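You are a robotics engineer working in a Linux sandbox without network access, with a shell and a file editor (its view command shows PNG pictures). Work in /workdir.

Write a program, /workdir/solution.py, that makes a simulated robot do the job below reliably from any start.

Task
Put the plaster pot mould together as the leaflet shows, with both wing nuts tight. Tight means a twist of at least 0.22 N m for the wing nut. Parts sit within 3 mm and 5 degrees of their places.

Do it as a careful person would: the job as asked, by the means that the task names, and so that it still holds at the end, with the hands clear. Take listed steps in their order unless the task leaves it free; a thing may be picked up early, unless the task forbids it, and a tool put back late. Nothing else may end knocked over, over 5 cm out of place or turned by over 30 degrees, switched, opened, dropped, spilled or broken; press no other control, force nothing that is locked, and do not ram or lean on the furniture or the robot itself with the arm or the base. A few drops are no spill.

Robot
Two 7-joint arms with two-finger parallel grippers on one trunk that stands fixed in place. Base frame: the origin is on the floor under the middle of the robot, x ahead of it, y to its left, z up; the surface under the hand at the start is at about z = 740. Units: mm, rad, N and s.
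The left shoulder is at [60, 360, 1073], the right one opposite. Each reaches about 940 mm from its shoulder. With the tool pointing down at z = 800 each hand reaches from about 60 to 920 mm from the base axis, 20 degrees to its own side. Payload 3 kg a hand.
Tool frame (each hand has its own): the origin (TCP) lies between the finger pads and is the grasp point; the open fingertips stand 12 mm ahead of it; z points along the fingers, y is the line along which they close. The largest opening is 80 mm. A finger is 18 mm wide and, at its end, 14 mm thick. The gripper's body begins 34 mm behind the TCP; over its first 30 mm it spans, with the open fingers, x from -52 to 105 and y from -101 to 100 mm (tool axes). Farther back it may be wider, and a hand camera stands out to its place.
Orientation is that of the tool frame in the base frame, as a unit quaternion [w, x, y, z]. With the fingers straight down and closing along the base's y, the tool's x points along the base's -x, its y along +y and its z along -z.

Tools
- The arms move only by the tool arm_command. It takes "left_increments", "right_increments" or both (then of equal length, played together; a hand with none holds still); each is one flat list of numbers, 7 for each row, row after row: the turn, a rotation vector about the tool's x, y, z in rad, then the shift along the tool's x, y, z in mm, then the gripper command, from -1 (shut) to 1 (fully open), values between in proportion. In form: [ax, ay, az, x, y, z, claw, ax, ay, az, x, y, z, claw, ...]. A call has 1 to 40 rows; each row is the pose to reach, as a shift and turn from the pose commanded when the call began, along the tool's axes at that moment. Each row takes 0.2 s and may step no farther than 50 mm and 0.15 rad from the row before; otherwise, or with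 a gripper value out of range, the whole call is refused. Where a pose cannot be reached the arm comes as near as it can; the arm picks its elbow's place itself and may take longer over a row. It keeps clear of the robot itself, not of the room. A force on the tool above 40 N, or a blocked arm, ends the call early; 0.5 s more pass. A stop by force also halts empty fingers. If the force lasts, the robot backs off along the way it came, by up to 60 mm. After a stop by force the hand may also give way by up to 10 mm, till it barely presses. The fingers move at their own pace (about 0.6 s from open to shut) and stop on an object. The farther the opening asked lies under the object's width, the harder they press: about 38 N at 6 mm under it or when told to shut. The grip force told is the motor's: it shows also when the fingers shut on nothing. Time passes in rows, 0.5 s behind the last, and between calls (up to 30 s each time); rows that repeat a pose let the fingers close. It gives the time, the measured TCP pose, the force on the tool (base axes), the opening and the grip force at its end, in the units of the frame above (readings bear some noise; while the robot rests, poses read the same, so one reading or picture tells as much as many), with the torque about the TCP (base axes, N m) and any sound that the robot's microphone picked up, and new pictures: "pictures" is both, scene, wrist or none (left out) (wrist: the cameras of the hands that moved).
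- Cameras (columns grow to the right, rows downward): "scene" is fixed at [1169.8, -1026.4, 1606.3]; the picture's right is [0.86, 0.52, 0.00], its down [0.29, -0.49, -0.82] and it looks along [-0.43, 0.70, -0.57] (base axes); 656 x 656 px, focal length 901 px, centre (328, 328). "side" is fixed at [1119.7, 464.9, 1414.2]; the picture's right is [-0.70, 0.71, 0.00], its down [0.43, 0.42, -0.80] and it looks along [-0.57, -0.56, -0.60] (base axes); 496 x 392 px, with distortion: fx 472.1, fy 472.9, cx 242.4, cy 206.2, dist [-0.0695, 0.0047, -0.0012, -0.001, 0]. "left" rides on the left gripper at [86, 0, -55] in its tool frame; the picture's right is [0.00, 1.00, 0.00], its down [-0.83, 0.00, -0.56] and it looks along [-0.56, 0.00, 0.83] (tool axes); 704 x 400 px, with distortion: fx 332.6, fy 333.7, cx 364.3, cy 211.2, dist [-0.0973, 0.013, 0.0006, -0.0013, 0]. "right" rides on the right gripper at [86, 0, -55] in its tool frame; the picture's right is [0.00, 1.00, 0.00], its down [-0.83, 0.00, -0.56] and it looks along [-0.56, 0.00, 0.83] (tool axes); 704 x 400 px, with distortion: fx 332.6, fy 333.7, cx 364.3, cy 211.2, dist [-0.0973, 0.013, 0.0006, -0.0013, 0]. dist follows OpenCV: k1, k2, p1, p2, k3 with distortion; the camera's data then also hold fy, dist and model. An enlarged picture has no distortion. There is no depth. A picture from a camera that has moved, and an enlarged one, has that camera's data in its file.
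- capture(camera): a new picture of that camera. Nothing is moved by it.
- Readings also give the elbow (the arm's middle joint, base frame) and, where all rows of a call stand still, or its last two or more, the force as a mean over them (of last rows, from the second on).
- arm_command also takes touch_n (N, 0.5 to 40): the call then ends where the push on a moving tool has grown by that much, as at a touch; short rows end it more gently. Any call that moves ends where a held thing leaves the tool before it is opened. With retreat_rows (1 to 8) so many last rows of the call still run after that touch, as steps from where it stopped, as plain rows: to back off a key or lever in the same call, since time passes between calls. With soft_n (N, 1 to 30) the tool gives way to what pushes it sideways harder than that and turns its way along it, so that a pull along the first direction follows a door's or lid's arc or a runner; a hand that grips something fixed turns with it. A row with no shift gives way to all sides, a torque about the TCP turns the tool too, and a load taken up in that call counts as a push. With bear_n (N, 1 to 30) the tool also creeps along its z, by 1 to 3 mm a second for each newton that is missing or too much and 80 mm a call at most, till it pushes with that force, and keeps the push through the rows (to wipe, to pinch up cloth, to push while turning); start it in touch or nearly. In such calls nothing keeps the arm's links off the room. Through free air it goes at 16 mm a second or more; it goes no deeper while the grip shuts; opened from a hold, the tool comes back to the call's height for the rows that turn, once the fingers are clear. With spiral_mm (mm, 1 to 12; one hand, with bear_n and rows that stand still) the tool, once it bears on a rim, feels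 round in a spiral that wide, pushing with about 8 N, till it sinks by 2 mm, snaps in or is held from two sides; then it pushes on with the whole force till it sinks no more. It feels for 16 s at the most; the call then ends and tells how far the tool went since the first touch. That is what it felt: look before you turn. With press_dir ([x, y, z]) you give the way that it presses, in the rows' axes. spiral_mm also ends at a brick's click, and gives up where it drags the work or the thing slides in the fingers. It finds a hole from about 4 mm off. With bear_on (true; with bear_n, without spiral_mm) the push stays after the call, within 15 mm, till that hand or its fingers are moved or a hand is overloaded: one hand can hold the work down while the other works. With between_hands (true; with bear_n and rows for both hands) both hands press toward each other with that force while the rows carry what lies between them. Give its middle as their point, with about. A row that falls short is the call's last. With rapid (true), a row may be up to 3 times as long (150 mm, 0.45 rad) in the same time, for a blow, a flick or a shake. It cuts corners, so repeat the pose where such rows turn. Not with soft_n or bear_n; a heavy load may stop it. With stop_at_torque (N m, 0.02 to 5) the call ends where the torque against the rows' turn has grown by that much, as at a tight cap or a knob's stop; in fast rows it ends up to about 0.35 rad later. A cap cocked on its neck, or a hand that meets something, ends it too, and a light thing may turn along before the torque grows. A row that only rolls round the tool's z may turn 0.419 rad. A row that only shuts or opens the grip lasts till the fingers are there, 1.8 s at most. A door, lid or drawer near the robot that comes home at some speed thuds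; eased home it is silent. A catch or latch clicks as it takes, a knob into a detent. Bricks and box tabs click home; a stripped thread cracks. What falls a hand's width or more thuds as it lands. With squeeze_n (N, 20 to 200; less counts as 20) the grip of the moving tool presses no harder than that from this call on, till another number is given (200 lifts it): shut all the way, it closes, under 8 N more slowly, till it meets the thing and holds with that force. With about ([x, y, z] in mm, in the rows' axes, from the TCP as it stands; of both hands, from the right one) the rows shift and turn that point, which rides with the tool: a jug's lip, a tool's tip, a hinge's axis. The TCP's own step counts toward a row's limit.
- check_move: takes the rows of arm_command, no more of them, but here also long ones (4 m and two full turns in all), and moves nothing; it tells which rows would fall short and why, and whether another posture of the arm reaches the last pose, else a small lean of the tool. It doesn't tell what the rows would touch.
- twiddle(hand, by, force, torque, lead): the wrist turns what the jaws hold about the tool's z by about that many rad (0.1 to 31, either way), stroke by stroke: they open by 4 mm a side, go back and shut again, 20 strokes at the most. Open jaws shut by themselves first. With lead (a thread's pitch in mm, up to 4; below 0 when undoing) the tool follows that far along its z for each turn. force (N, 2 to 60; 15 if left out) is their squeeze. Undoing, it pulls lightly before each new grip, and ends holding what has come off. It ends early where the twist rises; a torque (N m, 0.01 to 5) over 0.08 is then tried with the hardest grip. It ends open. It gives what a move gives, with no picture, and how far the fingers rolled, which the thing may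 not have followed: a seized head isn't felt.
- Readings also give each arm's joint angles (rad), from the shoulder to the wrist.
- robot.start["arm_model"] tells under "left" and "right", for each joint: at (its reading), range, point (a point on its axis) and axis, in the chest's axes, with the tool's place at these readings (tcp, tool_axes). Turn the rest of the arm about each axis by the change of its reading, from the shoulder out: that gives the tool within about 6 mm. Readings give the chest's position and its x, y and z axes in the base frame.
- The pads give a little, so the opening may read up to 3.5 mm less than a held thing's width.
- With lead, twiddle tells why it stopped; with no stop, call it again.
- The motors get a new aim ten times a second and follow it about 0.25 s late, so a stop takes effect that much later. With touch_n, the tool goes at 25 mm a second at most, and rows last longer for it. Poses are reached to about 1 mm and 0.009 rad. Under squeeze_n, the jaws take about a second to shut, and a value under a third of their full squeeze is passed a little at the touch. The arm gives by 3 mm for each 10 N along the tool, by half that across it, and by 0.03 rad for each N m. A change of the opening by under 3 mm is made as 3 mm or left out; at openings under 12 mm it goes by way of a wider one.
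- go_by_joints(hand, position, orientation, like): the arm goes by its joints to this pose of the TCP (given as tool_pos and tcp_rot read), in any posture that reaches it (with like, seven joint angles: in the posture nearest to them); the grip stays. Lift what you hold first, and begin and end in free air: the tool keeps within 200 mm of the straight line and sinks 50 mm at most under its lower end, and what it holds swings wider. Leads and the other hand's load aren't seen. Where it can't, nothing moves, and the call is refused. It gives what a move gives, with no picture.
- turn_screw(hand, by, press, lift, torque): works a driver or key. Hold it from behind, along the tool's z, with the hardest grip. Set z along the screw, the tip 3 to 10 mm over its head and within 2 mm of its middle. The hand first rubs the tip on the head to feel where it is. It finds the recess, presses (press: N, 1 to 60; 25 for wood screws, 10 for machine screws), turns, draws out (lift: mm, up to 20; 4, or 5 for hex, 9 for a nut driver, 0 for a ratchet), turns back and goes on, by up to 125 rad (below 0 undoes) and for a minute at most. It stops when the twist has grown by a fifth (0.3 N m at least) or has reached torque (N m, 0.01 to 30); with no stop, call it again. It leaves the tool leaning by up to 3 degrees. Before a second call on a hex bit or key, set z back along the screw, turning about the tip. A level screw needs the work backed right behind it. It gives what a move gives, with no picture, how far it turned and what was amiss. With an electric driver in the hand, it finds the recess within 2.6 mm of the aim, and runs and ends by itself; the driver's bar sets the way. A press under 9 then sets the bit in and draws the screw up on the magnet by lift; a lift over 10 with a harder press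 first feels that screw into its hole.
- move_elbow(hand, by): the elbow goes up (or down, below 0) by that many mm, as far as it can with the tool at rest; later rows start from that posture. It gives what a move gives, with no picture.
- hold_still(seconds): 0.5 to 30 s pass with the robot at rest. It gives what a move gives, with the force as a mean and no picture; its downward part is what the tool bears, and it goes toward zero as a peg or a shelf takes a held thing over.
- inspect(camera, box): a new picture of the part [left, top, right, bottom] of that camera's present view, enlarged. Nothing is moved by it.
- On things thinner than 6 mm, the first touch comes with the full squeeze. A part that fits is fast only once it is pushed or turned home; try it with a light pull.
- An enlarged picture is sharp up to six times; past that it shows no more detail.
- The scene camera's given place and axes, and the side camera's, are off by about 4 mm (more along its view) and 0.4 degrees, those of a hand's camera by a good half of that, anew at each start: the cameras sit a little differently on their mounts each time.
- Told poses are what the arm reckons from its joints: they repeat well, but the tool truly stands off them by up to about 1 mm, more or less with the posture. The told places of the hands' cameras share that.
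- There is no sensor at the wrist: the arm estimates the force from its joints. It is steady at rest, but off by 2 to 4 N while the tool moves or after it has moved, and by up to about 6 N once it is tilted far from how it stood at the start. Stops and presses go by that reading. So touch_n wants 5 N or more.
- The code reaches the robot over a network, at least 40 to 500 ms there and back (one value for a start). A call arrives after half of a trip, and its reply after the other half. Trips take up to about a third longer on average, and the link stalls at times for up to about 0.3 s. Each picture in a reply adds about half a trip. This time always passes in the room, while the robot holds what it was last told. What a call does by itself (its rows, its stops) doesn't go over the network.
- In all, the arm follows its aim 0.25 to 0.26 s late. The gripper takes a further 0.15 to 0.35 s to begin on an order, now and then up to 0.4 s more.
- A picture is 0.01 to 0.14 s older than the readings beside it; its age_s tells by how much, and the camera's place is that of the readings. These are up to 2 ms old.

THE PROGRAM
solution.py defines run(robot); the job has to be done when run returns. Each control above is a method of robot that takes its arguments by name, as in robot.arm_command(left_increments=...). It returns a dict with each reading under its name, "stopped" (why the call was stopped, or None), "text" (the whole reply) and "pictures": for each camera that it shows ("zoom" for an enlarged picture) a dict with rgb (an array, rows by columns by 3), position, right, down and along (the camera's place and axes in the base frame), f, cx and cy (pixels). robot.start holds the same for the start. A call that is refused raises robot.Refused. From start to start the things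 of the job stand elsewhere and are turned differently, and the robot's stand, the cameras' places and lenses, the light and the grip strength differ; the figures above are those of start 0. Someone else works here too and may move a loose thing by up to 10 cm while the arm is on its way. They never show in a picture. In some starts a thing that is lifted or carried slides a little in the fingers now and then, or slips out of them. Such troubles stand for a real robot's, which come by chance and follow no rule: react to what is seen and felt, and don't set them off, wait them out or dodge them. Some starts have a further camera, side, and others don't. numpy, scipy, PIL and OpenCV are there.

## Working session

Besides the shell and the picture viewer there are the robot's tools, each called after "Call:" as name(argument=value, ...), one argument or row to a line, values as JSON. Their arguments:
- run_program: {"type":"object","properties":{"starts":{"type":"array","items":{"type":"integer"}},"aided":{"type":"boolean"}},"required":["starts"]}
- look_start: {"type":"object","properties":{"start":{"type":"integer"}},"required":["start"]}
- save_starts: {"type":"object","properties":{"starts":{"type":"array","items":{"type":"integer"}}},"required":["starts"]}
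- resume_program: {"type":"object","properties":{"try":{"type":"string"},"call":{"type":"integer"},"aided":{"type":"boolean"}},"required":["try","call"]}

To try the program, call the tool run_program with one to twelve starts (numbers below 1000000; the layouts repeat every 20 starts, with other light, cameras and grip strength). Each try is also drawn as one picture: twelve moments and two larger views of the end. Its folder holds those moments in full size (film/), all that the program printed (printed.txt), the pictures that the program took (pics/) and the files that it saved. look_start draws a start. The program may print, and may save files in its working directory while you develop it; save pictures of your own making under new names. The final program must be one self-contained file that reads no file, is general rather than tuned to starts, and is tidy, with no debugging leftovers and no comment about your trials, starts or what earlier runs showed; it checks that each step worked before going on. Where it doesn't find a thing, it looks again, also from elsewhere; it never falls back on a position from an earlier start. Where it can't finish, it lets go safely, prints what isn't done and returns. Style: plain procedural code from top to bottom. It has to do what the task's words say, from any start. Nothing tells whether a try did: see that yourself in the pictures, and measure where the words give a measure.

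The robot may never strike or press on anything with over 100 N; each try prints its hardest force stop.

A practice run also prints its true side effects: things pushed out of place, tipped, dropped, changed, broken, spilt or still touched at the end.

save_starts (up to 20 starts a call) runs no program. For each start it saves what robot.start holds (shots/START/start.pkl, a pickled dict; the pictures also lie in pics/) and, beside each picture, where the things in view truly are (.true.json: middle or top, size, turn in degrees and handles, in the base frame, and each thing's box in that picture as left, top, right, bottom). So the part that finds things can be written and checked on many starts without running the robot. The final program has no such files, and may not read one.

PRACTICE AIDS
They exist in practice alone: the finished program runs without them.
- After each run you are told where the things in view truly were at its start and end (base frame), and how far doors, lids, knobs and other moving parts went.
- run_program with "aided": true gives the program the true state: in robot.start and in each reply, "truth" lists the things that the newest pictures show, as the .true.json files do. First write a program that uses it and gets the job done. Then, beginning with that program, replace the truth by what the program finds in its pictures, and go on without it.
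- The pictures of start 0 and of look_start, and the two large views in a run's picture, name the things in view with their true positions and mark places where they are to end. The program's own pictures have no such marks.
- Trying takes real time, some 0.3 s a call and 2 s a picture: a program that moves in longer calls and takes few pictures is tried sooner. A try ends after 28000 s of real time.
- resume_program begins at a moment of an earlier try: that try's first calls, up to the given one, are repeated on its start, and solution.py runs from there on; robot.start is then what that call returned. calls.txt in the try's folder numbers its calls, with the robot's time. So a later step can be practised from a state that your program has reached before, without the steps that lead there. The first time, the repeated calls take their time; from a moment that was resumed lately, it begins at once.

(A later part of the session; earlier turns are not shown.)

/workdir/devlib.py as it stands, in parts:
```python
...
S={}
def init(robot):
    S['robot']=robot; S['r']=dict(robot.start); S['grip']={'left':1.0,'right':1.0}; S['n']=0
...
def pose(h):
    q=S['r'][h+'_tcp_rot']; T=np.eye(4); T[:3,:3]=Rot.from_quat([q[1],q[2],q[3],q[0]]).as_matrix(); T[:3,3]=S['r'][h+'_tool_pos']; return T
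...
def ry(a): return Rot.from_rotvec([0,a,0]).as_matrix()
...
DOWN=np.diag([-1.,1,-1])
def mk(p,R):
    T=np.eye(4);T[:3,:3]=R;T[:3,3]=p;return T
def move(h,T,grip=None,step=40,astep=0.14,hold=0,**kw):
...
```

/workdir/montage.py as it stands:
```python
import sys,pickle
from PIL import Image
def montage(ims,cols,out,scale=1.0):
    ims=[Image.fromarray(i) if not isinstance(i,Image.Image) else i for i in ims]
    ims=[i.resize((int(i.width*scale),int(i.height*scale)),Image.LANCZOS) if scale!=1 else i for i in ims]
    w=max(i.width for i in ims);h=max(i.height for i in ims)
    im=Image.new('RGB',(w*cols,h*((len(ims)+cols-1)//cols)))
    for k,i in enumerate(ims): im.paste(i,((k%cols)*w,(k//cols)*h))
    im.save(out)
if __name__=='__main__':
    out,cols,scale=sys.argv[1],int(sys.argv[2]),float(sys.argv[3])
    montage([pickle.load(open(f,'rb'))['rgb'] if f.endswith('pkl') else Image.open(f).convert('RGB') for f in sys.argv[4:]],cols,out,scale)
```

View /workdir/tmp/a.png

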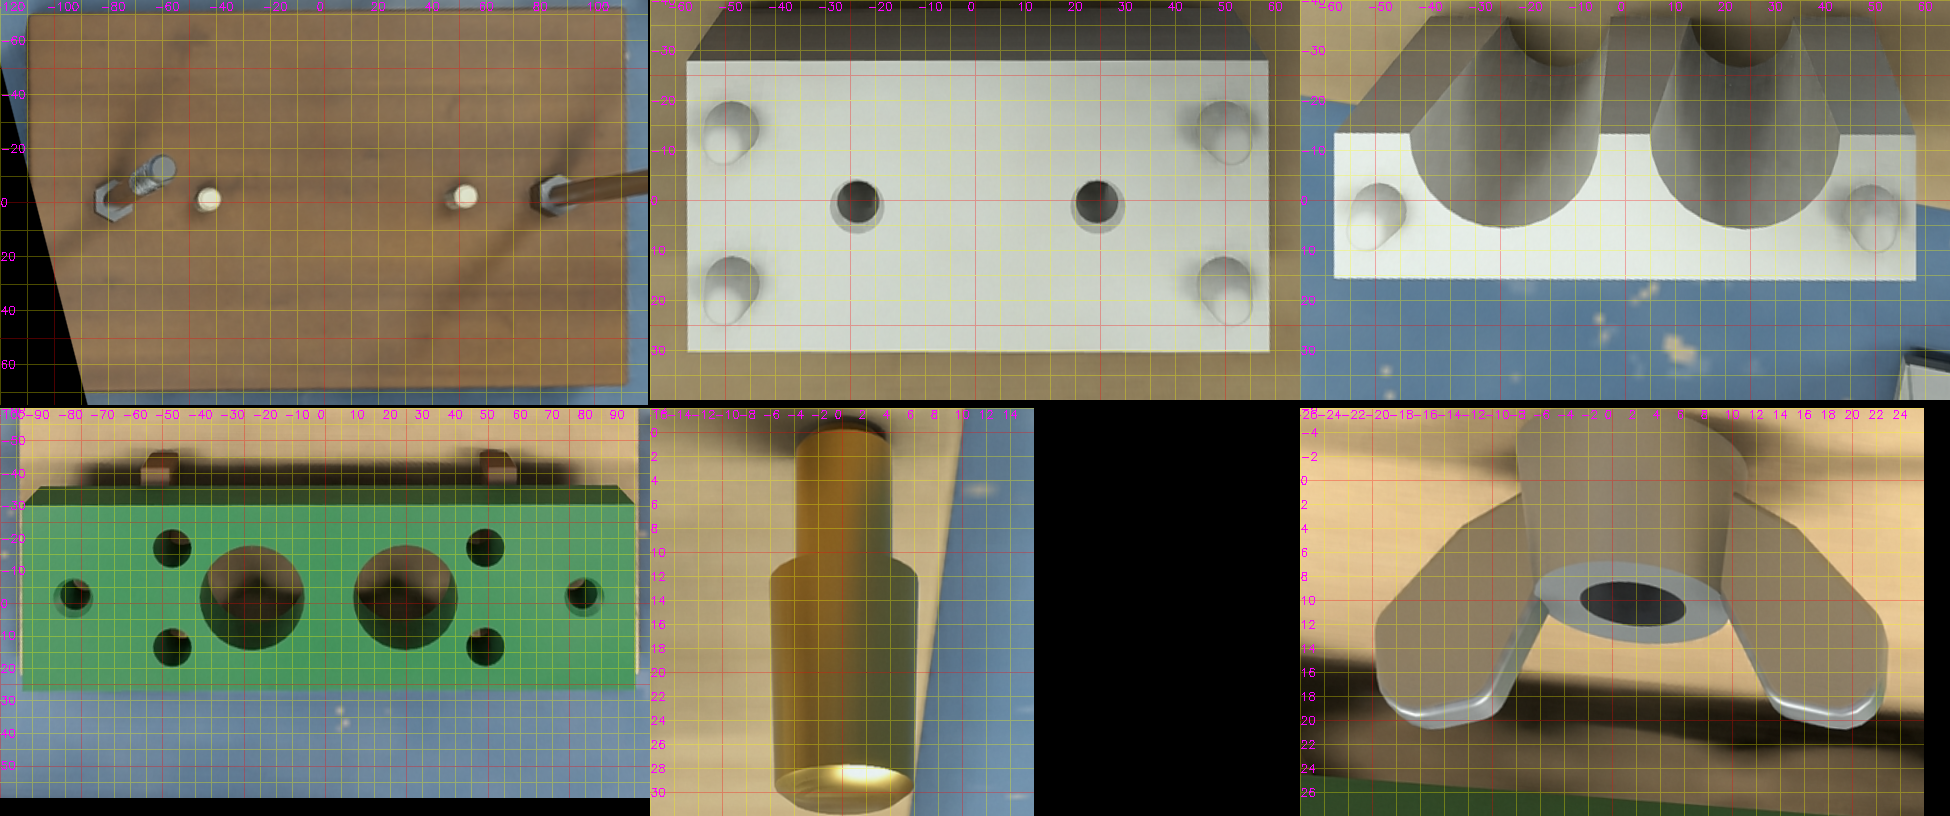

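```bash
cd /workdir; cat > solution.py <<'EOF'
import sys,time; sys.path.insert(0,'/workdir')
from devlib import *
def keep(r,name): pickle.dump(dict(r['pictures']['zoom'],tool={k:pose(k) for k in('left','right')},gap={k:S['r'][k+'_finger_gap'] for k in('left','right')},truth=r.get('truth')),open(name+'.pkl','wb'))
def run(robot):
    init(robot)
    for h,s in (('left',1),('right',-1)):
        T=pose(h); T[2,3]=1090; move(h,T)
        move(h,mk([500,s*520,1090],DOWN))
    for h,s in (('left',1),('right',-1)):
        k=0
        for x,y in ((570,400),(770,400),(770,130),(570,130)):
            r=move(h,mk([x+55,s*y,1050],DOWN@ry(0.44)),hold=2)
            keep(robot.inspect(camera=h,box=[150,45,580,290]),f'survey_{h}{k}'); k+=1
        move(h,mk([625,s*450,1050],DOWN@ry(0.44)),hold=2)
        keep(robot.inspect(camera=h,box=[150,158,580,400]),f'finger_{h}0')
        move(h,pose(h),grip=-0.5,hold=6)
        keep(robot.inspect(camera=h,box=[265,287,465,400]),f'finger_{h}1')
        move(h,mk([500,s*520,1090],DOWN),grip=1)
EOF
```

```text
(no output)
```

Call:
run_program(
  starts=[0,1,2,3,4,5,6,7,8,9],
  aided=true,
)

```text
start 0: the program ran to its end; ended at 45 s after 30 calls; force stops 0; side effects: none; picture: runs/006_start0/film.png
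truly, at the start (base frame, mm): mould base middle [640.0, -78.0, 794.0], turned -5.0 degrees; plaster foot piece middle [593.0, -438.0, 763.0], turned -101.0 degrees; drain pin middle [487.0, -309.0, 764.0], turned 93.0 degrees; plaster side piece middle [476.0, -396.0, 774.0], turned 59.0 degrees; drain pin middle [549.0, -211.0, 746.0], turned 6.0 degrees; plaster side piece middle [760.0, 119.0, 754.0], turned 94.0 degrees; pouring plate middle [515.0, 160.0, 767.0], turned 90.0 degrees; wing nut middle [609.0, 124.0, 760.0], turned -103.0 degrees; wing nut middle [593.0, 232.0, 760.0], turned 133.0 degrees; ware board middle [601.0, -340.0, 752.0], turned 95.0 degrees; ware board middle [590.0, 160.0, 750.0], turned 90.0 degrees; leaflet middle [344.0, -80.0, 873.0], turned 90.0 degrees; tea towel middle [617.0, 454.0, 758.0], its own corners [[624.0, 441.0, 741.0], [670.0, 546.0, 745.0], [661.0, 539.0, 754.0], [509.0, 378.0, 741.0]], 30% lying open
truly, at the end (base frame, mm): mould base middle [640.0, -78.0, 794.0], turned -5.0 degrees; plaster foot piece middle [593.0, -438.0, 763.0], turned -101.0 degrees; drain pin middle [487.0, -309.0, 764.0], turned 93.0 degrees; plaster side piece middle [476.0, -396.0, 774.0], turned 59.0 degrees; drain pin middle [549.0, -211.0, 746.0], turned 6.0 degrees; plaster side piece middle [760.0, 119.0, 754.0], turned 94.0 degrees; pouring plate middle [515.0, 160.0, 767.0], turned 90.0 degrees; wing nut middle [609.0, 124.0, 760.0], turned -103.0 degrees; wing nut middle [593.0, 232.0, 760.0], turned 133.0 degrees; tea towel middle [617.0, 454.0, 758.0], its own corners [[624.0, 441.0, 741.0], [670.0, 546.0, 745.0], [661.0, 539.0, 754.0], [509.0, 378.0, 741.0]], 30% lying open; ware board middle [601.0, -340.0, 752.0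], turned 95.0 degrees; leaflet middle [421.0, 830.0, 873.0], turned 90.0 degrees; pink mailer left lid wing middle [669.0, 734.0, 741.0], turned to 0.0 degrees (shut 90.0, open 0.0)
truly, parts that move: pink mailer left lid wing turns from 90 (shut) to 0 (open) degrees: 0 at the start, 0 to 0 on the way, 0 at the end; pink mailer left inner wall turns from 90 (shut) to 0 (open) degrees: 0 at the start, 0 to 0 on the way, 0 at the end; pink mailer left wall top turns from 90 (shut) to 0 (open) degrees: 0 at the start, 0 to 0 on the way, 0 at the end; pink mailer left back ear turns from 90 (shut) to 0 (open) degrees: 0 at the start, 0 to 0 on the way, 0 at the end

start 1: the program ran to its end; ended at 39 s after 30 calls; force stops 0; side effects: none; picture: runs/006_start1/film.png
truly, at the start (base frame, mm): mould base middle [630.0, 0.0, 794.0], turned 89.0 degrees; plaster foot piece middle [594.0, -240.0, 763.0], turned 89.0 degrees; drain pin middle [637.0, -361.0, 755.0], turned -99.0 degrees; plaster side piece middle [488.0, -269.0, 775.0], turned -100.0 degrees; drain pin middle [714.0, -332.0, 755.0], turned 25.0 degrees; plaster side piece middle [611.0, 288.0, 775.0], turned 98.0 degrees; pouring plate middle [531.0, 277.0, 767.0], turned 98.0 degrees; wing nut middle [674.0, 215.0, 760.0], turned -156.0 degrees; wing nut middle [667.0, 275.0, 760.0], turned -109.0 degrees; ware board middle [606.0, 288.0, 750.0], turned 98.0 degrees; leaflet middle [316.0, -41.0, 873.0], turned 91.0 degrees; ware board middle [589.0, -240.0, 752.0], turned 89.0 degrees; tea towel middle [617.0, 554.0, 758.0], its own corners [[624.0, 540.0, 741.0], [670.0, 646.0, 745.0], [662.0, 639.0, 754.0], [509.0, 478.0, 741.0]], 30% lying open
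truly, at the end (base frame, mm): mould base middle [630.0, 0.0, 794.0], turned 89.0 degrees; plaster foot piece middle [594.0, -240.0, 763.0], turned 89.0 degrees; drain pin middle [637.0, -361.0, 755.0], turned -99.0 degrees; plaster side piece middle [488.0, -269.0, 775.0], turned -100.0 degrees; drain pin middle [714.0, -332.0, 755.0], turned 25.0 degrees; plaster side piece middle [611.0, 288.0, 775.0], turned 98.0 degrees; pouring plate middle [531.0, 277.0, 767.0], turned 98.0 degrees; wing nut middle [674.0, 215.0, 760.0], turned -156.0 degrees; wing nut middle [667.0, 275.0, 760.0], turned -109.0 degrees; tea towel middle [617.0, 554.0, 758.0], its own corners [[624.0, 540.0, 741.0], [670.0, 646.0, 745.0], [662.0, 639.0, 754.0], [509.0, 478.0, 741.0]], 30% lying open; ware board middle [606.0, 288.0, 750.0], turned 98.0 degrees

start 2: the program ran to its end; ended at 46 s after 30 calls; force stops 0; side effects: none; picture: runs/006_start2/film.png
truly, at the start (base frame, mm): mould base middle [631.0, 170.0, 794.0], turned 14.0 degrees; plaster foot piece middle [698.0, 391.0, 763.0], turned -88.0 degrees; drain pin middle [571.0, 296.0, 746.0], turned 80.0 degrees; plaster side piece middle [825.0, 478.0, 774.0], turned -115.0 degrees; drain pin middle [654.0, 472.0, 764.0], turned 62.0 degrees; plaster side piece middle [673.0, -47.0, 775.0], turned 53.0 degrees; pouring plate middle [774.0, -108.0, 767.0], turned -92.0 degrees; wing nut middle [620.0, -237.0, 748.0], turned 0.0 degrees; wing nut middle [554.0, -113.0, 748.0], turned 86.0 degrees; ware board middle [699.0, -105.0, 750.0], turned -92.0 degrees; tea towel middle [683.0, -404.0, 758.0], its own corners [[676.0, -390.0, 741.0], [630.0, -496.0, 745.0], [639.0, -489.0, 754.0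], [791.0, -328.0, 741.0]], 30% lying open; ware board middle [703.0, 392.0, 752.0], turned -88.0 degrees
truly, at the end (base frame, mm): mould base middle [631.0, 170.0, 794.0], turned 14.0 degrees; plaster foot piece middle [698.0, 391.0, 763.0], turned -88.0 degrees; drain pin middle [571.0, 296.0, 746.0], turned 80.0 degrees; plaster side piece middle [825.0, 478.0, 774.0], turned -115.0 degrees; drain pin middle [654.0, 472.0, 764.0], turned 62.0 degrees; plaster side piece middle [673.0, -47.0, 775.0], turned 53.0 degrees; pouring plate middle [774.0, -108.0, 767.0], turned -92.0 degrees; wing nut middle [620.0, -237.0, 748.0], turned 0.0 degrees; wing nut middle [554.0, -113.0, 748.0], turned 86.0 degrees; pink mailer left inner wall middle [460.0, -593.0, 741.0], turned to 0.0 degrees (shut 90.0, open 0.0); pink mailer left wall top middle [460.0, -628.0, 741.0], turned to 0.0 degrees (shut 90.0, open 0.0); pink mailer left outer wall middle [460.0, -664.0, 741.0], turned to -0.0 degrees (shut 90.0, open 0.0); pink mailer left back ear middle [545.0, -676.0, 741.0], turned to 0.0 degrees (shut 90.0, open 0.0); tea towel middle [683.0, -404.0, 758.0], its own corners [[676.0, -390.0, 741.0], [630.0, -496.0, 745.0], [639.0, -489.0, 754.0], [791.0, -328.0, 741.0]], 30% lying open; pink mailer left front ear middle [375.0, -676.0, 741.0], turned to -0.0 degrees (shut 90.0, open 0.0); pink mailer left lid wing middle [631.0, -684.0, 741.0], turned to 0.0 degrees (shut 90.0, open 0.0)
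truly, parts that move: pink mailer left inner wall turns from 90 (shut) to 0 (open) degrees: 0 at the start, 0 to 0 on the way, 0 at the end; pink mailer left wall top turns from 90 (shut) to 0 (open) degrees: 0 at the start, 0 to 0 on the way, 0 at the end; pink mailer left outer wall turns from 90 (shut) to 0 (open) degrees: -0 at the start, -0 to -0 on the way, -0 at the end; pink mailer left front ear turns from 90 (shut) to 0 (open) degrees: -0 at the start, -0 to -0 on the way, -0 at the end; pink mailer left lid wing turns from 90 (shut) to 0 (open) degrees: 0 at the start, 0 to 0 on the way, 0 at the end; pink mailer left back ear turns from 90 (shut) to 0 (open) degrees: 0 at the start, 0 to 0 on the way, 0 at the end

start 3: the program ran to its end; ended at 39 s after 30 calls; force stops 0; side effects: none; picture: runs/006_start3/film.png
truly, at the start (base frame, mm): mould base middle [643.0, 30.0, 794.0], turned 20.0 degrees; plaster foot piece middle [657.0, 287.0, 763.0], turned -87.0 degrees; drain pin middle [646.0, 416.0, 746.0], turned -170.0 degrees; plaster side piece middle [536.0, 207.0, 774.0], turned 125.0 degrees; drain pin middle [717.0, 196.0, 764.0], turned -127.0 degrees; plaster side piece middle [612.0, -189.0, 775.0], turned 47.0 degrees; pouring plate middle [722.0, -222.0, 767.0], turned -91.0 degrees; wing nut middle [532.0, -240.0, 760.0], turned 169.0 degrees; wing nut middle [573.0, -353.0, 748.0], turned -179.0 degrees; ware board middle [647.0, -221.0, 750.0], turned -91.0 degrees; ware board middle [662.0, 287.0, 752.0], turned -87.0 degrees; tea towel middle [633.0, -504.0, 758.0], its own corners [[626.0, -490.0, 741.0], [580.0, -596.0, 745.0], [589.0, -589.0, 754.0], [742.0, -428.0, 741.0]], 30% lying open
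truly, at the end (base frame, mm): mould base middle [643.0, 30.0, 794.0], turned 20.0 degrees; plaster foot piece middle [657.0, 287.0, 763.0], turned -87.0 degrees; drain pin middle [646.0, 416.0, 746.0], turned -170.0 degrees; plaster side piece middle [536.0, 207.0, 774.0], turned 125.0 degrees; drain pin middle [717.0, 196.0, 764.0], turned -127.0 degrees; plaster side piece middle [612.0, -189.0, 775.0], turned 47.0 degrees; pouring plate middle [722.0, -222.0, 767.0], turned -91.0 degrees; wing nut middle [532.0, -240.0, 760.0], turned 169.0 degrees; wing nut middle [573.0, -353.0, 748.0], turned -179.0 degrees; tea towel middle [633.0, -504.0, 758.0], its own corners [[626.0, -490.0, 741.0], [580.0, -596.0, 745.0], [589.0, -589.0, 754.0], [742.0, -428.0, 741.0]], 30% lying open; pink mailer left inner wall middle [410.0, -693.0, 741.0], turned to 0.0 degrees (shut 90.0, open 0.0); pink mailer left wall top middle [410.0, -728.0, 741.0], turned to 0.0 degrees (shut 90.0, open 0.0); pink mailer left back ear middle [495.0, -776.0, 741.0], turned to 0.0 degrees (shut 90.0, open 0.0); pink mailer left outer wall middle [410.0, -764.0, 741.0], turned to -0.0 degrees (shut 90.0, open 0.0); pink mailer left lid wing middle [581.0, -784.0, 741.0], turned to 0.0 degrees (shut 90.0, open 0.0); ware board middle [662.0, 287.0, 752.0], turned -87.0 degrees
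truly, parts that move: pink mailer left inner wall turns from 90 (shut) to 0 (open) degrees: 0 at the start, 0 to 0 on the way, 0 at the end; pink mailer left wall top turns from 90 (shut) to 0 (open) degrees: 0 at the start, 0 to 0 on the way, 0 at the end; pink mailer left back ear turns from 90 (shut) to 0 (open) degrees: 0 at the start, 0 to 0 on the way, 0 at the end; pink mailer left outer wall turns from 90 (shut) to 0 (open) degrees: -0 at the start, -0 to -0 on the way, -0 at the end; pink mailer left lid wing turns from 90 (shut) to 0 (open) degrees: 0 at the start, 0 to 0 on the way, 0 at the end

start 4: the program ran to its end; ended at 42 s after 30 calls; force stops 0; side effects: none; picture: runs/006_start4/film.png
truly, at the start (base frame, mm): mould base middle [656.0, 71.0, 794.0], turned 11.0 degrees; plaster foot piece middle [649.0, 396.0, 763.0], turned -47.0 degrees; drain pin middle [554.0, 365.0, 764.0], turned 10.0 degrees; plaster side piece middle [762.0, 374.0, 775.0], turned -113.0 degrees; drain pin middle [529.0, 256.0, 755.0], turned -146.0 degrees; plaster side piece middle [574.0, -246.0, 775.0], turned -9.0 degrees; pouring plate middle [722.0, -170.0, 767.0], turned -78.0 degrees; wing nut middle [575.0, -134.0, 760.0], turned 106.0 degrees; wing nut middle [616.0, -347.0, 751.0], turned 83.0 degrees; ware board middle [648.0, -185.0, 750.0], turned -78.0 degrees; ware board middle [660.0, 300.0, 752.0], turned -90.0 degrees; tea towel middle [633.0, -504.0, 758.0], its own corners [[626.0, -491.0, 741.0], [580.0, -596.0, 745.0], [589.0, -589.0, 754.0], [741.0, -428.0, 741.0]], 30% lying open; leaflet middle [924.0, -20.0, 873.0], turned -92.0 degrees
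truly, at the end (base frame, mm): mould base middle [656.0, 71.0, 794.0], turned 11.0 degrees; plaster foot piece middle [649.0, 396.0, 763.0], turned -47.0 degrees; drain pin middle [554.0, 365.0, 764.0], turned 10.0 degrees; plaster side piece middle [762.0, 374.0, 775.0], turned -113.0 degrees; drain pin middle [529.0, 256.0, 755.0], turned -146.0 degrees; plaster side piece middle [574.0, -246.0, 775.0], turned -9.0 degrees; pouring plate middle [722.0, -170.0, 767.0], turned -78.0 degrees; wing nut middle [575.0, -134.0, 760.0], turned 106.0 degrees; wing nut middle [616.0, -347.0, 751.0], turned 83.0 degrees; tea towel middle [633.0, -504.0, 758.0], its own corners [[626.0, -491.0, 741.0], [580.0, -596.0, 745.0], [589.0, -589.0, 754.0], [741.0, -428.0, 741.0]], 30% lying open; pink mailer left inner wall middle [410.0, -693.0, 741.0], turned to 0.0 degrees (shut 90.0, open 0.0); pink mailer left wall top middle [410.0, -728.0, 741.0], turned to 0.0 degrees (shut 90.0, open 0.0); pink mailer left back ear middle [495.0, -776.0, 741.0], turned to 0.0 degrees (shut 90.0, open 0.0); pink mailer left outer wall middle [410.0, -764.0, 741.0], turned to -0.0 degrees (shut 90.0, open 0.0); ware board middle [660.0, 300.0, 752.0], turned -90.0 degrees; pink mailer left lid wing middle [581.0, -784.0, 741.0], turned to 0.0 degrees (shut 90.0, open 0.0)
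truly, parts that move: pink mailer left inner wall turns from 90 (shut) to 0 (open) degrees: 0 at the start, 0 to 0 on the way, 0 at the end; pink mailer left wall top turns from 90 (shut) to 0 (open) degrees: 0 at the start, 0 to 0 on the way, 0 at the end; pink mailer left back ear turns from 90 (shut) to 0 (open) degrees: 0 at the start, 0 to 0 on the way, 0 at the end; pink mailer left outer wall turns from 90 (shut) to 0 (open) degrees: -0 at the start, -0 to -0 on the way, -0 at the end; pink mailer left lid wing turns from 90 (shut) to 0 (open) degrees: 0 at the start, 0 to 0 on the way, 0 at the end

start 5: the program ran to its end; ended at 38 s after 30 calls; force stops 0; side effects: none; picture: runs/006_start5/film.png
truly, at the start (base frame, mm): mould base middle [650.0, 60.0, 794.0], turned -37.0 degrees; plaster foot piece middle [655.0, 300.0, 763.0], turned -90.0 degrees; drain pin middle [541.0, 337.0, 764.0], turned -172.0 degrees; plaster side piece middle [757.0, 290.0, 775.0], turned -100.0 degrees; drain pin middle [608.0, 390.0, 764.0], turned 58.0 degrees; plaster side piece middle [552.0, -301.0, 775.0], turned -117.0 degrees; pouring plate middle [734.0, -203.0, 767.0], turned -91.0 degrees; wing nut middle [653.0, -188.0, 760.0], turned -105.0 degrees; wing nut middle [708.0, -345.0, 751.0], turned 145.0 degrees; ware board middle [660.0, 300.0, 752.0], turned -90.0 degrees; ware board middle [659.0, -201.0, 750.0], turned -91.0 degrees
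truly, at the end (base frame, mm): mould base middle [650.0, 60.0, 794.0], turned -37.0 degrees; plaster foot piece middle [655.0, 300.0, 763.0], turned -90.0 degrees; drain pin middle [541.0, 337.0, 764.0], turned -172.0 degrees; plaster side piece middle [757.0, 290.0, 775.0], turned -100.0 degrees; drain pin middle [608.0, 390.0, 764.0], turned 58.0 degrees; plaster side piece middle [552.0, -301.0, 775.0], turned -117.0 degrees; pouring plate middle [734.0, -203.0, 767.0], turned -91.0 degrees; wing nut middle [653.0, -188.0, 760.0], turned -105.0 degrees; wing nut middle [708.0, -345.0, 751.0], turned 145.0 degrees; tea towel middle [633.0, -504.0, 758.0], its own corners [[626.0, -491.0, 741.0], [580.0, -596.0, 745.0], [589.0, -589.0, 754.0], [741.0, -428.0, 741.0]], 30% lying open; pink mailer left inner wall middle [410.0, -693.0, 741.0], turned to 0.0 degrees (shut 90.0, open 0.0); pink mailer left wall top middle [410.0, -728.0, 741.0], turned to 0.0 degrees (shut 90.0, open 0.0); pink mailer left back ear middle [495.0, -776.0, 741.0], turned to 0.0 degrees (shut 90.0, open 0.0); pink mailer left outer wall middle [410.0, -764.0, 741.0], turned to -0.0 degrees (shut 90.0, open 0.0); ware board middle [660.0, 300.0, 752.0], turned -90.0 degrees; pink mailer left lid wing middle [581.0, -784.0, 741.0], turned to 0.0 degrees (shut 90.0, open 0.0)
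truly, parts that move: pink mailer left inner wall turns from 90 (shut) to 0 (open) degrees: 0 at the start, 0 to 0 on the way, 0 at the end; pink mailer left wall top turns from 90 (shut) to 0 (open) degrees: 0 at the start, 0 to 0 on the way, 0 at the end; pink mailer left back ear turns from 90 (shut) to 0 (open) degrees: 0 at the start, 0 to 0 on the way, 0 at the end; pink mailer left outer wall turns from 90 (shut) to 0 (open) degrees: -0 at the start, -0 to -0 on the way, -0 at the end; pink mailer left lid wing turns from 90 (shut) to 0 (open) degrees: 0 at the start, 0 to 0 on the way, 0 at the end

start 6: the program ran to its end; ended at 39 s after 30 calls; force stops 0; side effects: none; picture: runs/006_start6/film.png
truly, at the start (base frame, mm): mould base middle [649.0, 134.0, 794.0], turned 14.0 degrees; plaster foot piece middle [704.0, 404.0, 763.0], turned -87.0 degrees; drain pin middle [586.0, 487.0, 764.0], turned -14.0 degrees; plaster side piece middle [790.0, 348.0, 775.0], turned -104.0 degrees; drain pin middle [787.0, 507.0, 764.0], turned 12.0 degrees; plaster side piece middle [598.0, -133.0, 775.0], turned 5.0 degrees; pouring plate middle [785.0, -110.0, 767.0], turned -90.0 degrees; wing nut middle [565.0, -206.0, 748.0], turned -91.0 degrees; wing nut middle [640.0, -214.0, 760.0], turned -132.0 degrees; ware board middle [710.0, -110.0, 750.0], turned -90.0 degrees; ware board middle [709.0, 404.0, 752.0], turned -87.0 degrees; tea towel middle [683.0, -404.0, 758.0], its own corners [[676.0, -391.0, 741.0], [630.0, -496.0, 745.0], [639.0, -489.0, 754.0], [791.0, -328.0, 741.0]], 30% lying open
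truly, at the end (base frame, mm): mould base middle [649.0, 134.0, 794.0], turned 14.0 degrees; plaster foot piece middle [704.0, 404.0, 763.0], turned -87.0 degrees; drain pin middle [586.0, 487.0, 764.0], turned -14.0 degrees; plaster side piece middle [790.0, 348.0, 775.0], turned -104.0 degrees; drain pin middle [787.0, 507.0, 764.0], turned 12.0 degrees; plaster side piece middle [598.0, -133.0, 775.0], turned 5.0 degrees; pouring plate middle [785.0, -110.0, 767.0], turned -90.0 degrees; wing nut middle [565.0, -206.0, 748.0], turned -91.0 degrees; wing nut middle [640.0, -214.0, 760.0], turned -132.0 degrees; pink mailer left inner wall middle [460.0, -593.0, 741.0], turned to 0.0 degrees (shut 90.0, open 0.0); pink mailer left wall top middle [460.0, -628.0, 741.0], turned to 0.0 degrees (shut 90.0, open 0.0); pink mailer left outer wall middle [460.0, -664.0, 741.0], turned to -0.0 degrees (shut 90.0, open 0.0); pink mailer left back ear middle [545.0, -676.0, 741.0], turned to 0.0 degrees (shut 90.0, open 0.0); tea towel middle [683.0, -404.0, 758.0], its own corners [[676.0, -391.0, 741.0], [630.0, -496.0, 745.0], [639.0, -489.0, 754.0], [791.0, -328.0, 741.0]], 30% lying open; pink mailer left front ear middle [374.0, -676.0, 741.0], turned to -0.0 degrees (shut 90.0, open 0.0); pink mailer left lid wing middle [631.0, -684.0, 741.0], turned to 0.0 degrees (shut 90.0, open 0.0)
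truly, parts that move: pink mailer left inner wall turns from 90 (shut) to 0 (open) degrees: 0 at the start, 0 to 0 on the way, 0 at the end; pink mailer left wall top turns from 90 (shut) to 0 (open) degrees: 0 at the start, 0 to 0 on the way, 0 at the end; pink mailer left outer wall turns from 90 (shut) to 0 (open) degrees: -0 at the start, -0 to -0 on the way, -0 at the end; pink mailer left back ear turns from 90 (shut) to 0 (open) degrees: 0 at the start, 0 to 0 on the way, 0 at the end; pink mailer left front ear turns from 90 (shut) to 0 (open) degrees: -0 at the start, -0 to -0 on the way, -0 at the end; pink mailer left lid wing turns from 90 (shut) to 0 (open) degrees: 0 at the start, 0 to 0 on the way, 0 at the end

start 7: the program ran to its end; ended at 40 s after 30 calls; force stops 0; side effects: none; picture: runs/006_start7/film.png
truly, at the start (base frame, mm): mould base middle [668.0, 85.0, 794.0], turned -21.0 degrees; plaster foot piece middle [705.0, 356.0, 763.0], turned -87.0 degrees; drain pin middle [622.0, 413.0, 764.0], turned -29.0 degrees; plaster side piece middle [785.0, 360.0, 775.0], turned 93.0 degrees; drain pin middle [791.0, 457.0, 764.0], turned -145.0 degrees; plaster side piece middle [679.0, -115.0, 775.0], turned -46.0 degrees; pouring plate middle [785.0, -160.0, 767.0], turned -90.0 degrees; wing nut middle [638.0, -268.0, 760.0], turned 136.0 degrees; wing nut middle [559.0, -150.0, 747.0], turned 71.0 degrees; ware board middle [710.0, -160.0, 750.0], turned -90.0 degrees
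truly, at the end (base frame, mm): mould base middle [668.0, 85.0, 794.0], turned -21.0 degrees; plaster foot piece middle [705.0, 356.0, 763.0], turned -87.0 degrees; drain pin middle [622.0, 413.0, 764.0], turned -29.0 degrees; plaster side piece middle [785.0, 360.0, 775.0], turned 93.0 degrees; drain pin middle [791.0, 457.0, 764.0], turned -145.0 degrees; plaster side piece middle [679.0, -115.0, 775.0], turned -46.0 degrees; pouring plate middle [785.0, -160.0, 767.0], turned -90.0 degrees; wing nut middle [638.0, -268.0, 760.0], turned 136.0 degrees; wing nut middle [559.0, -150.0, 747.0], turned 71.0 degrees; pink mailer left inner wall middle [460.0, -643.0, 741.0], turned to 0.0 degrees (shut 90.0, open 0.0); tea towel middle [683.0, -454.0, 758.0], its own corners [[676.0, -440.0, 741.0], [630.0, -546.0, 745.0], [639.0, -539.0, 754.0], [792.0, -378.0, 741.0]], 30% lying open; pink mailer left wall top middle [460.0, -678.0, 741.0], turned to 0.0 degrees (shut 90.0, open 0.0); pink mailer left outer wall middle [460.0, -714.0, 741.0], turned to -0.0 degrees (shut 90.0, open 0.0); pink mailer left back ear middle [545.0, -726.0, 741.0], turned to 0.0 degrees (shut 90.0, open 0.0); pink mailer left front ear middle [375.0, -726.0, 741.0], turned to -0.0 degrees (shut 90.0, open 0.0); pink mailer left lid wing middle [631.0, -734.0, 741.0], turned to 0.0 degrees (shut 90.0, open 0.0)
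truly, parts that move: pink mailer left inner wall turns from 90 (shut) to 0 (open) degrees: 0 at the start, 0 to 0 on the way, 0 at the end; pink mailer left outer wall turns from 90 (shut) to 0 (open) degrees: -0 at the start, -0 to -0 on the way, -0 at the end; pink mailer left back ear turns from 90 (shut) to 0 (open) degrees: 0 at the start, 0 to 0 on the way, 0 at the end; pink mailer left front ear turns from 90 (shut) to 0 (open) degrees: -0 at the start, -0 to -0 on the way, -0 at the end; pink mailer left lid wing turns from 90 (shut) to 0 (open) degrees: 0 at the start, 0 to 0 on the way, 0 at the end; pink mailer left wall top turns from 90 (shut) to 0 (open) degrees: 0 at the start, 0 to 0 on the way, 0 at the end

start 8: the program ran to its end; ended at 36 s after 30 calls; force stops 0; side effects: none; picture: runs/006_start8/film.png
truly, at the start (base frame, mm): mould base middle [741.0, 43.0, 794.0], turned -161.0 degrees; plaster foot piece middle [748.0, 308.0, 763.0], turned -88.0 degrees; drain pin middle [640.0, 236.0, 764.0], turned -131.0 degrees; plaster side piece middle [828.0, 311.0, 775.0], turned 92.0 degrees; drain pin middle [627.0, 336.0, 755.0], turned 165.0 degrees; plaster side piece middle [706.0, -145.0, 775.0], turned 86.0 degrees; pouring plate middle [823.0, -215.0, 767.0], turned -94.0 degrees; wing nut middle [648.0, -133.0, 760.0], turned -17.0 degrees; wing nut middle [654.0, -301.0, 760.0], turned -111.0 degrees; ware board middle [749.0, -210.0, 750.0], turned -94.0 degrees; tea towel middle [733.0, -504.0, 758.0], its own corners [[726.0, -490.0, 741.0], [680.0, -596.0, 745.0], [689.0, -589.0, 754.0], [842.0, -428.0, 741.0]], 30% lying open; ware board middle [753.0, 308.0, 752.0], turned -88.0 degrees
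truly, at the end (base frame, mm): mould base middle [741.0, 43.0, 794.0], turned -161.0 degrees; plaster foot piece middle [748.0, 308.0, 763.0], turned -88.0 degrees; drain pin middle [640.0, 236.0, 764.0], turned -131.0 degrees; plaster side piece middle [828.0, 311.0, 775.0], turned 92.0 degrees; drain pin middle [627.0, 336.0, 755.0], turned 165.0 degrees; plaster side piece middle [706.0, -145.0, 775.0], turned 86.0 degrees; pouring plate middle [823.0, -215.0, 767.0], turned -94.0 degrees; wing nut middle [648.0, -133.0, 760.0], turned -17.0 degrees; wing nut middle [654.0, -301.0, 760.0], turned -111.0 degrees; pink mailer left inner wall middle [510.0, -693.0, 741.0], turned to 0.0 degrees (shut 90.0, open 0.0); pink mailer left wall top middle [510.0, -728.0, 741.0], turned to 0.0 degrees (shut 90.0, open 0.0); tea towel middle [733.0, -504.0, 758.0], its own corners [[726.0, -490.0, 741.0], [680.0, -596.0, 745.0], [689.0, -589.0, 754.0], [842.0, -428.0, 741.0]], 30% lying open; pink mailer left outer wall middle [510.0, -764.0, 741.0], turned to -0.0 degrees (shut 90.0, open 0.0); pink mailer left front ear middle [425.0, -776.0, 741.0], turned to -0.0 degrees (shut 90.0, open 0.0); pink mailer left back ear middle [595.0, -776.0, 741.0], turned to 0.0 degrees (shut 90.0, open 0.0)
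truly, parts that move: pink mailer left inner wall turns from 90 (shut) to 0 (open) degrees: 0 at the start, 0 to 0 on the way, 0 at the end; pink mailer left wall top turns from 90 (shut) to 0 (open) degrees: 0 at the start, 0 to 0 on the way, 0 at the end; pink mailer left outer wall turns from 90 (shut) to 0 (open) degrees: -0 at the start, -0 to -0 on the way, -0 at the end; pink mailer left front ear turns from 90 (shut) to 0 (open) degrees: -0 at the start, -0 to -0 on the way, -0 at the end; pink mailer left back ear turns from 90 (shut) to 0 (open) degrees: 0 at the start, 0 to 0 on the way, 0 at the end

start 9: the program ran to its end; ended at 45 s after 30 calls; force stops 0; side effects: none; picture: runs/006_start9/film.png
truly, at the start (base frame, mm): mould base middle [610.0, 20.0, 794.0], turned 151.0 degrees; plaster foot piece middle [657.0, 289.0, 763.0], turned -93.0 degrees; drain pin middle [562.0, 369.0, 764.0], turned 82.0 degrees; plaster side piece middle [742.0, 257.0, 775.0], turned -102.0 degrees; drain pin middle [556.0, 239.0, 764.0], turned -164.0 degrees; plaster side piece middle [645.0, -229.0, 775.0], turned -92.0 degrees; pouring plate middle [725.0, -231.0, 767.0], turned -92.0 degrees; wing nut middle [586.0, -256.0, 760.0], turned -10.0 degrees; wing nut middle [529.0, -328.0, 760.0], turned 49.0 degrees; ware board middle [650.0, -229.0, 750.0], turned -92.0 degrees; ware board middle [662.0, 289.0, 752.0], turned -93.0 degrees; tea towel middle [633.0, -504.0, 758.0], its own corners [[626.0, -491.0, 741.0], [580.0, -596.0, 745.0], [589.0, -589.0, 754.0], [741.0, -428.0, 741.0]], 30% lying open; leaflet middle [912.0, 20.0, 873.0], turned -87.0 degrees
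truly, at the end (base frame, mm): mould base middle [610.0, 20.0, 794.0], turned 151.0 degrees; plaster foot piece middle [657.0, 289.0, 763.0], turned -93.0 degrees; drain pin middle [562.0, 369.0, 764.0], turned 82.0 degrees; plaster side piece middle [742.0, 257.0, 775.0], turned -102.0 degrees; drain pin middle [556.0, 239.0, 764.0], turned -164.0 degrees; plaster side piece middle [645.0, -229.0, 775.0], turned -92.0 degrees; pouring plate middle [725.0, -231.0, 767.0], turned -92.0 degrees; wing nut middle [586.0, -256.0, 760.0], turned -10.0 degrees; wing nut middle [529.0, -328.0, 760.0], turned 49.0 degrees; tea towel middle [633.0, -504.0, 758.0], its own corners [[626.0, -491.0, 741.0], [580.0, -596.0, 745.0], [589.0, -589.0, 754.0], [741.0, -428.0, 741.0]], 30% lying open; pink mailer left inner wall middle [410.0, -693.0, 741.0], turned to 0.0 degrees (shut 90.0, open 0.0); pink mailer left wall top middle [410.0, -728.0, 741.0], turned to 0.0 degrees (shut 90.0, open 0.0); pink mailer left back ear middle [495.0, -776.0, 741.0], turned to 0.0 degrees (shut 90.0, open 0.0); pink mailer left outer wall middle [410.0, -764.0, 741.0], turned to -0.0 degrees (shut 90.0, open 0.0); ware board middle [662.0, 289.0, 752.0], turned -93.0 degrees; pink mailer left lid wing middle [581.0, -784.0, 741.0], turned to 0.0 degrees (shut 90.0, open 0.0)
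truly, parts that move: pink mailer left inner wall turns from 90 (shut) to 0 (open) degrees: 0 at the start, 0 to 0 on the way, 0 at the end; pink mailer left wall top turns from 90 (shut) to 0 (open) degrees: 0 at the start, 0 to 0 on the way, 0 at the end; pink mailer left back ear turns from 90 (shut) to 0 (open) degrees: 0 at the start, 0 to 0 on the way, 0 at the end; pink mailer left outer wall turns from 90 (shut) to 0 (open) degrees: -0 at the start, -0 to -0 on the way, -0 at the end; pink mailer left lid wing turns from 90 (shut) to 0 (open) degrees: 0 at the start, 0 to 0 on the way, 0 at the end
```

```bash
cd /workdir
python3 -c "
from gridview import *
L=lambda f:pickle.load(open(f,'rb'))['rgb']
montage([L('runs/006_start7/survey_right3.pkl'),L('runs/006_start2/survey_right3.pkl'),L('runs/006_start0/survey_right3.pkl'),L('runs/006_start3/survey_left1.pkl'),L('runs/006_start7/finger_left0.pkl'),L('runs/006_start7/finger_left1.pkl')],2,'tmp/a.png')
"
```

```text
(no output)
```

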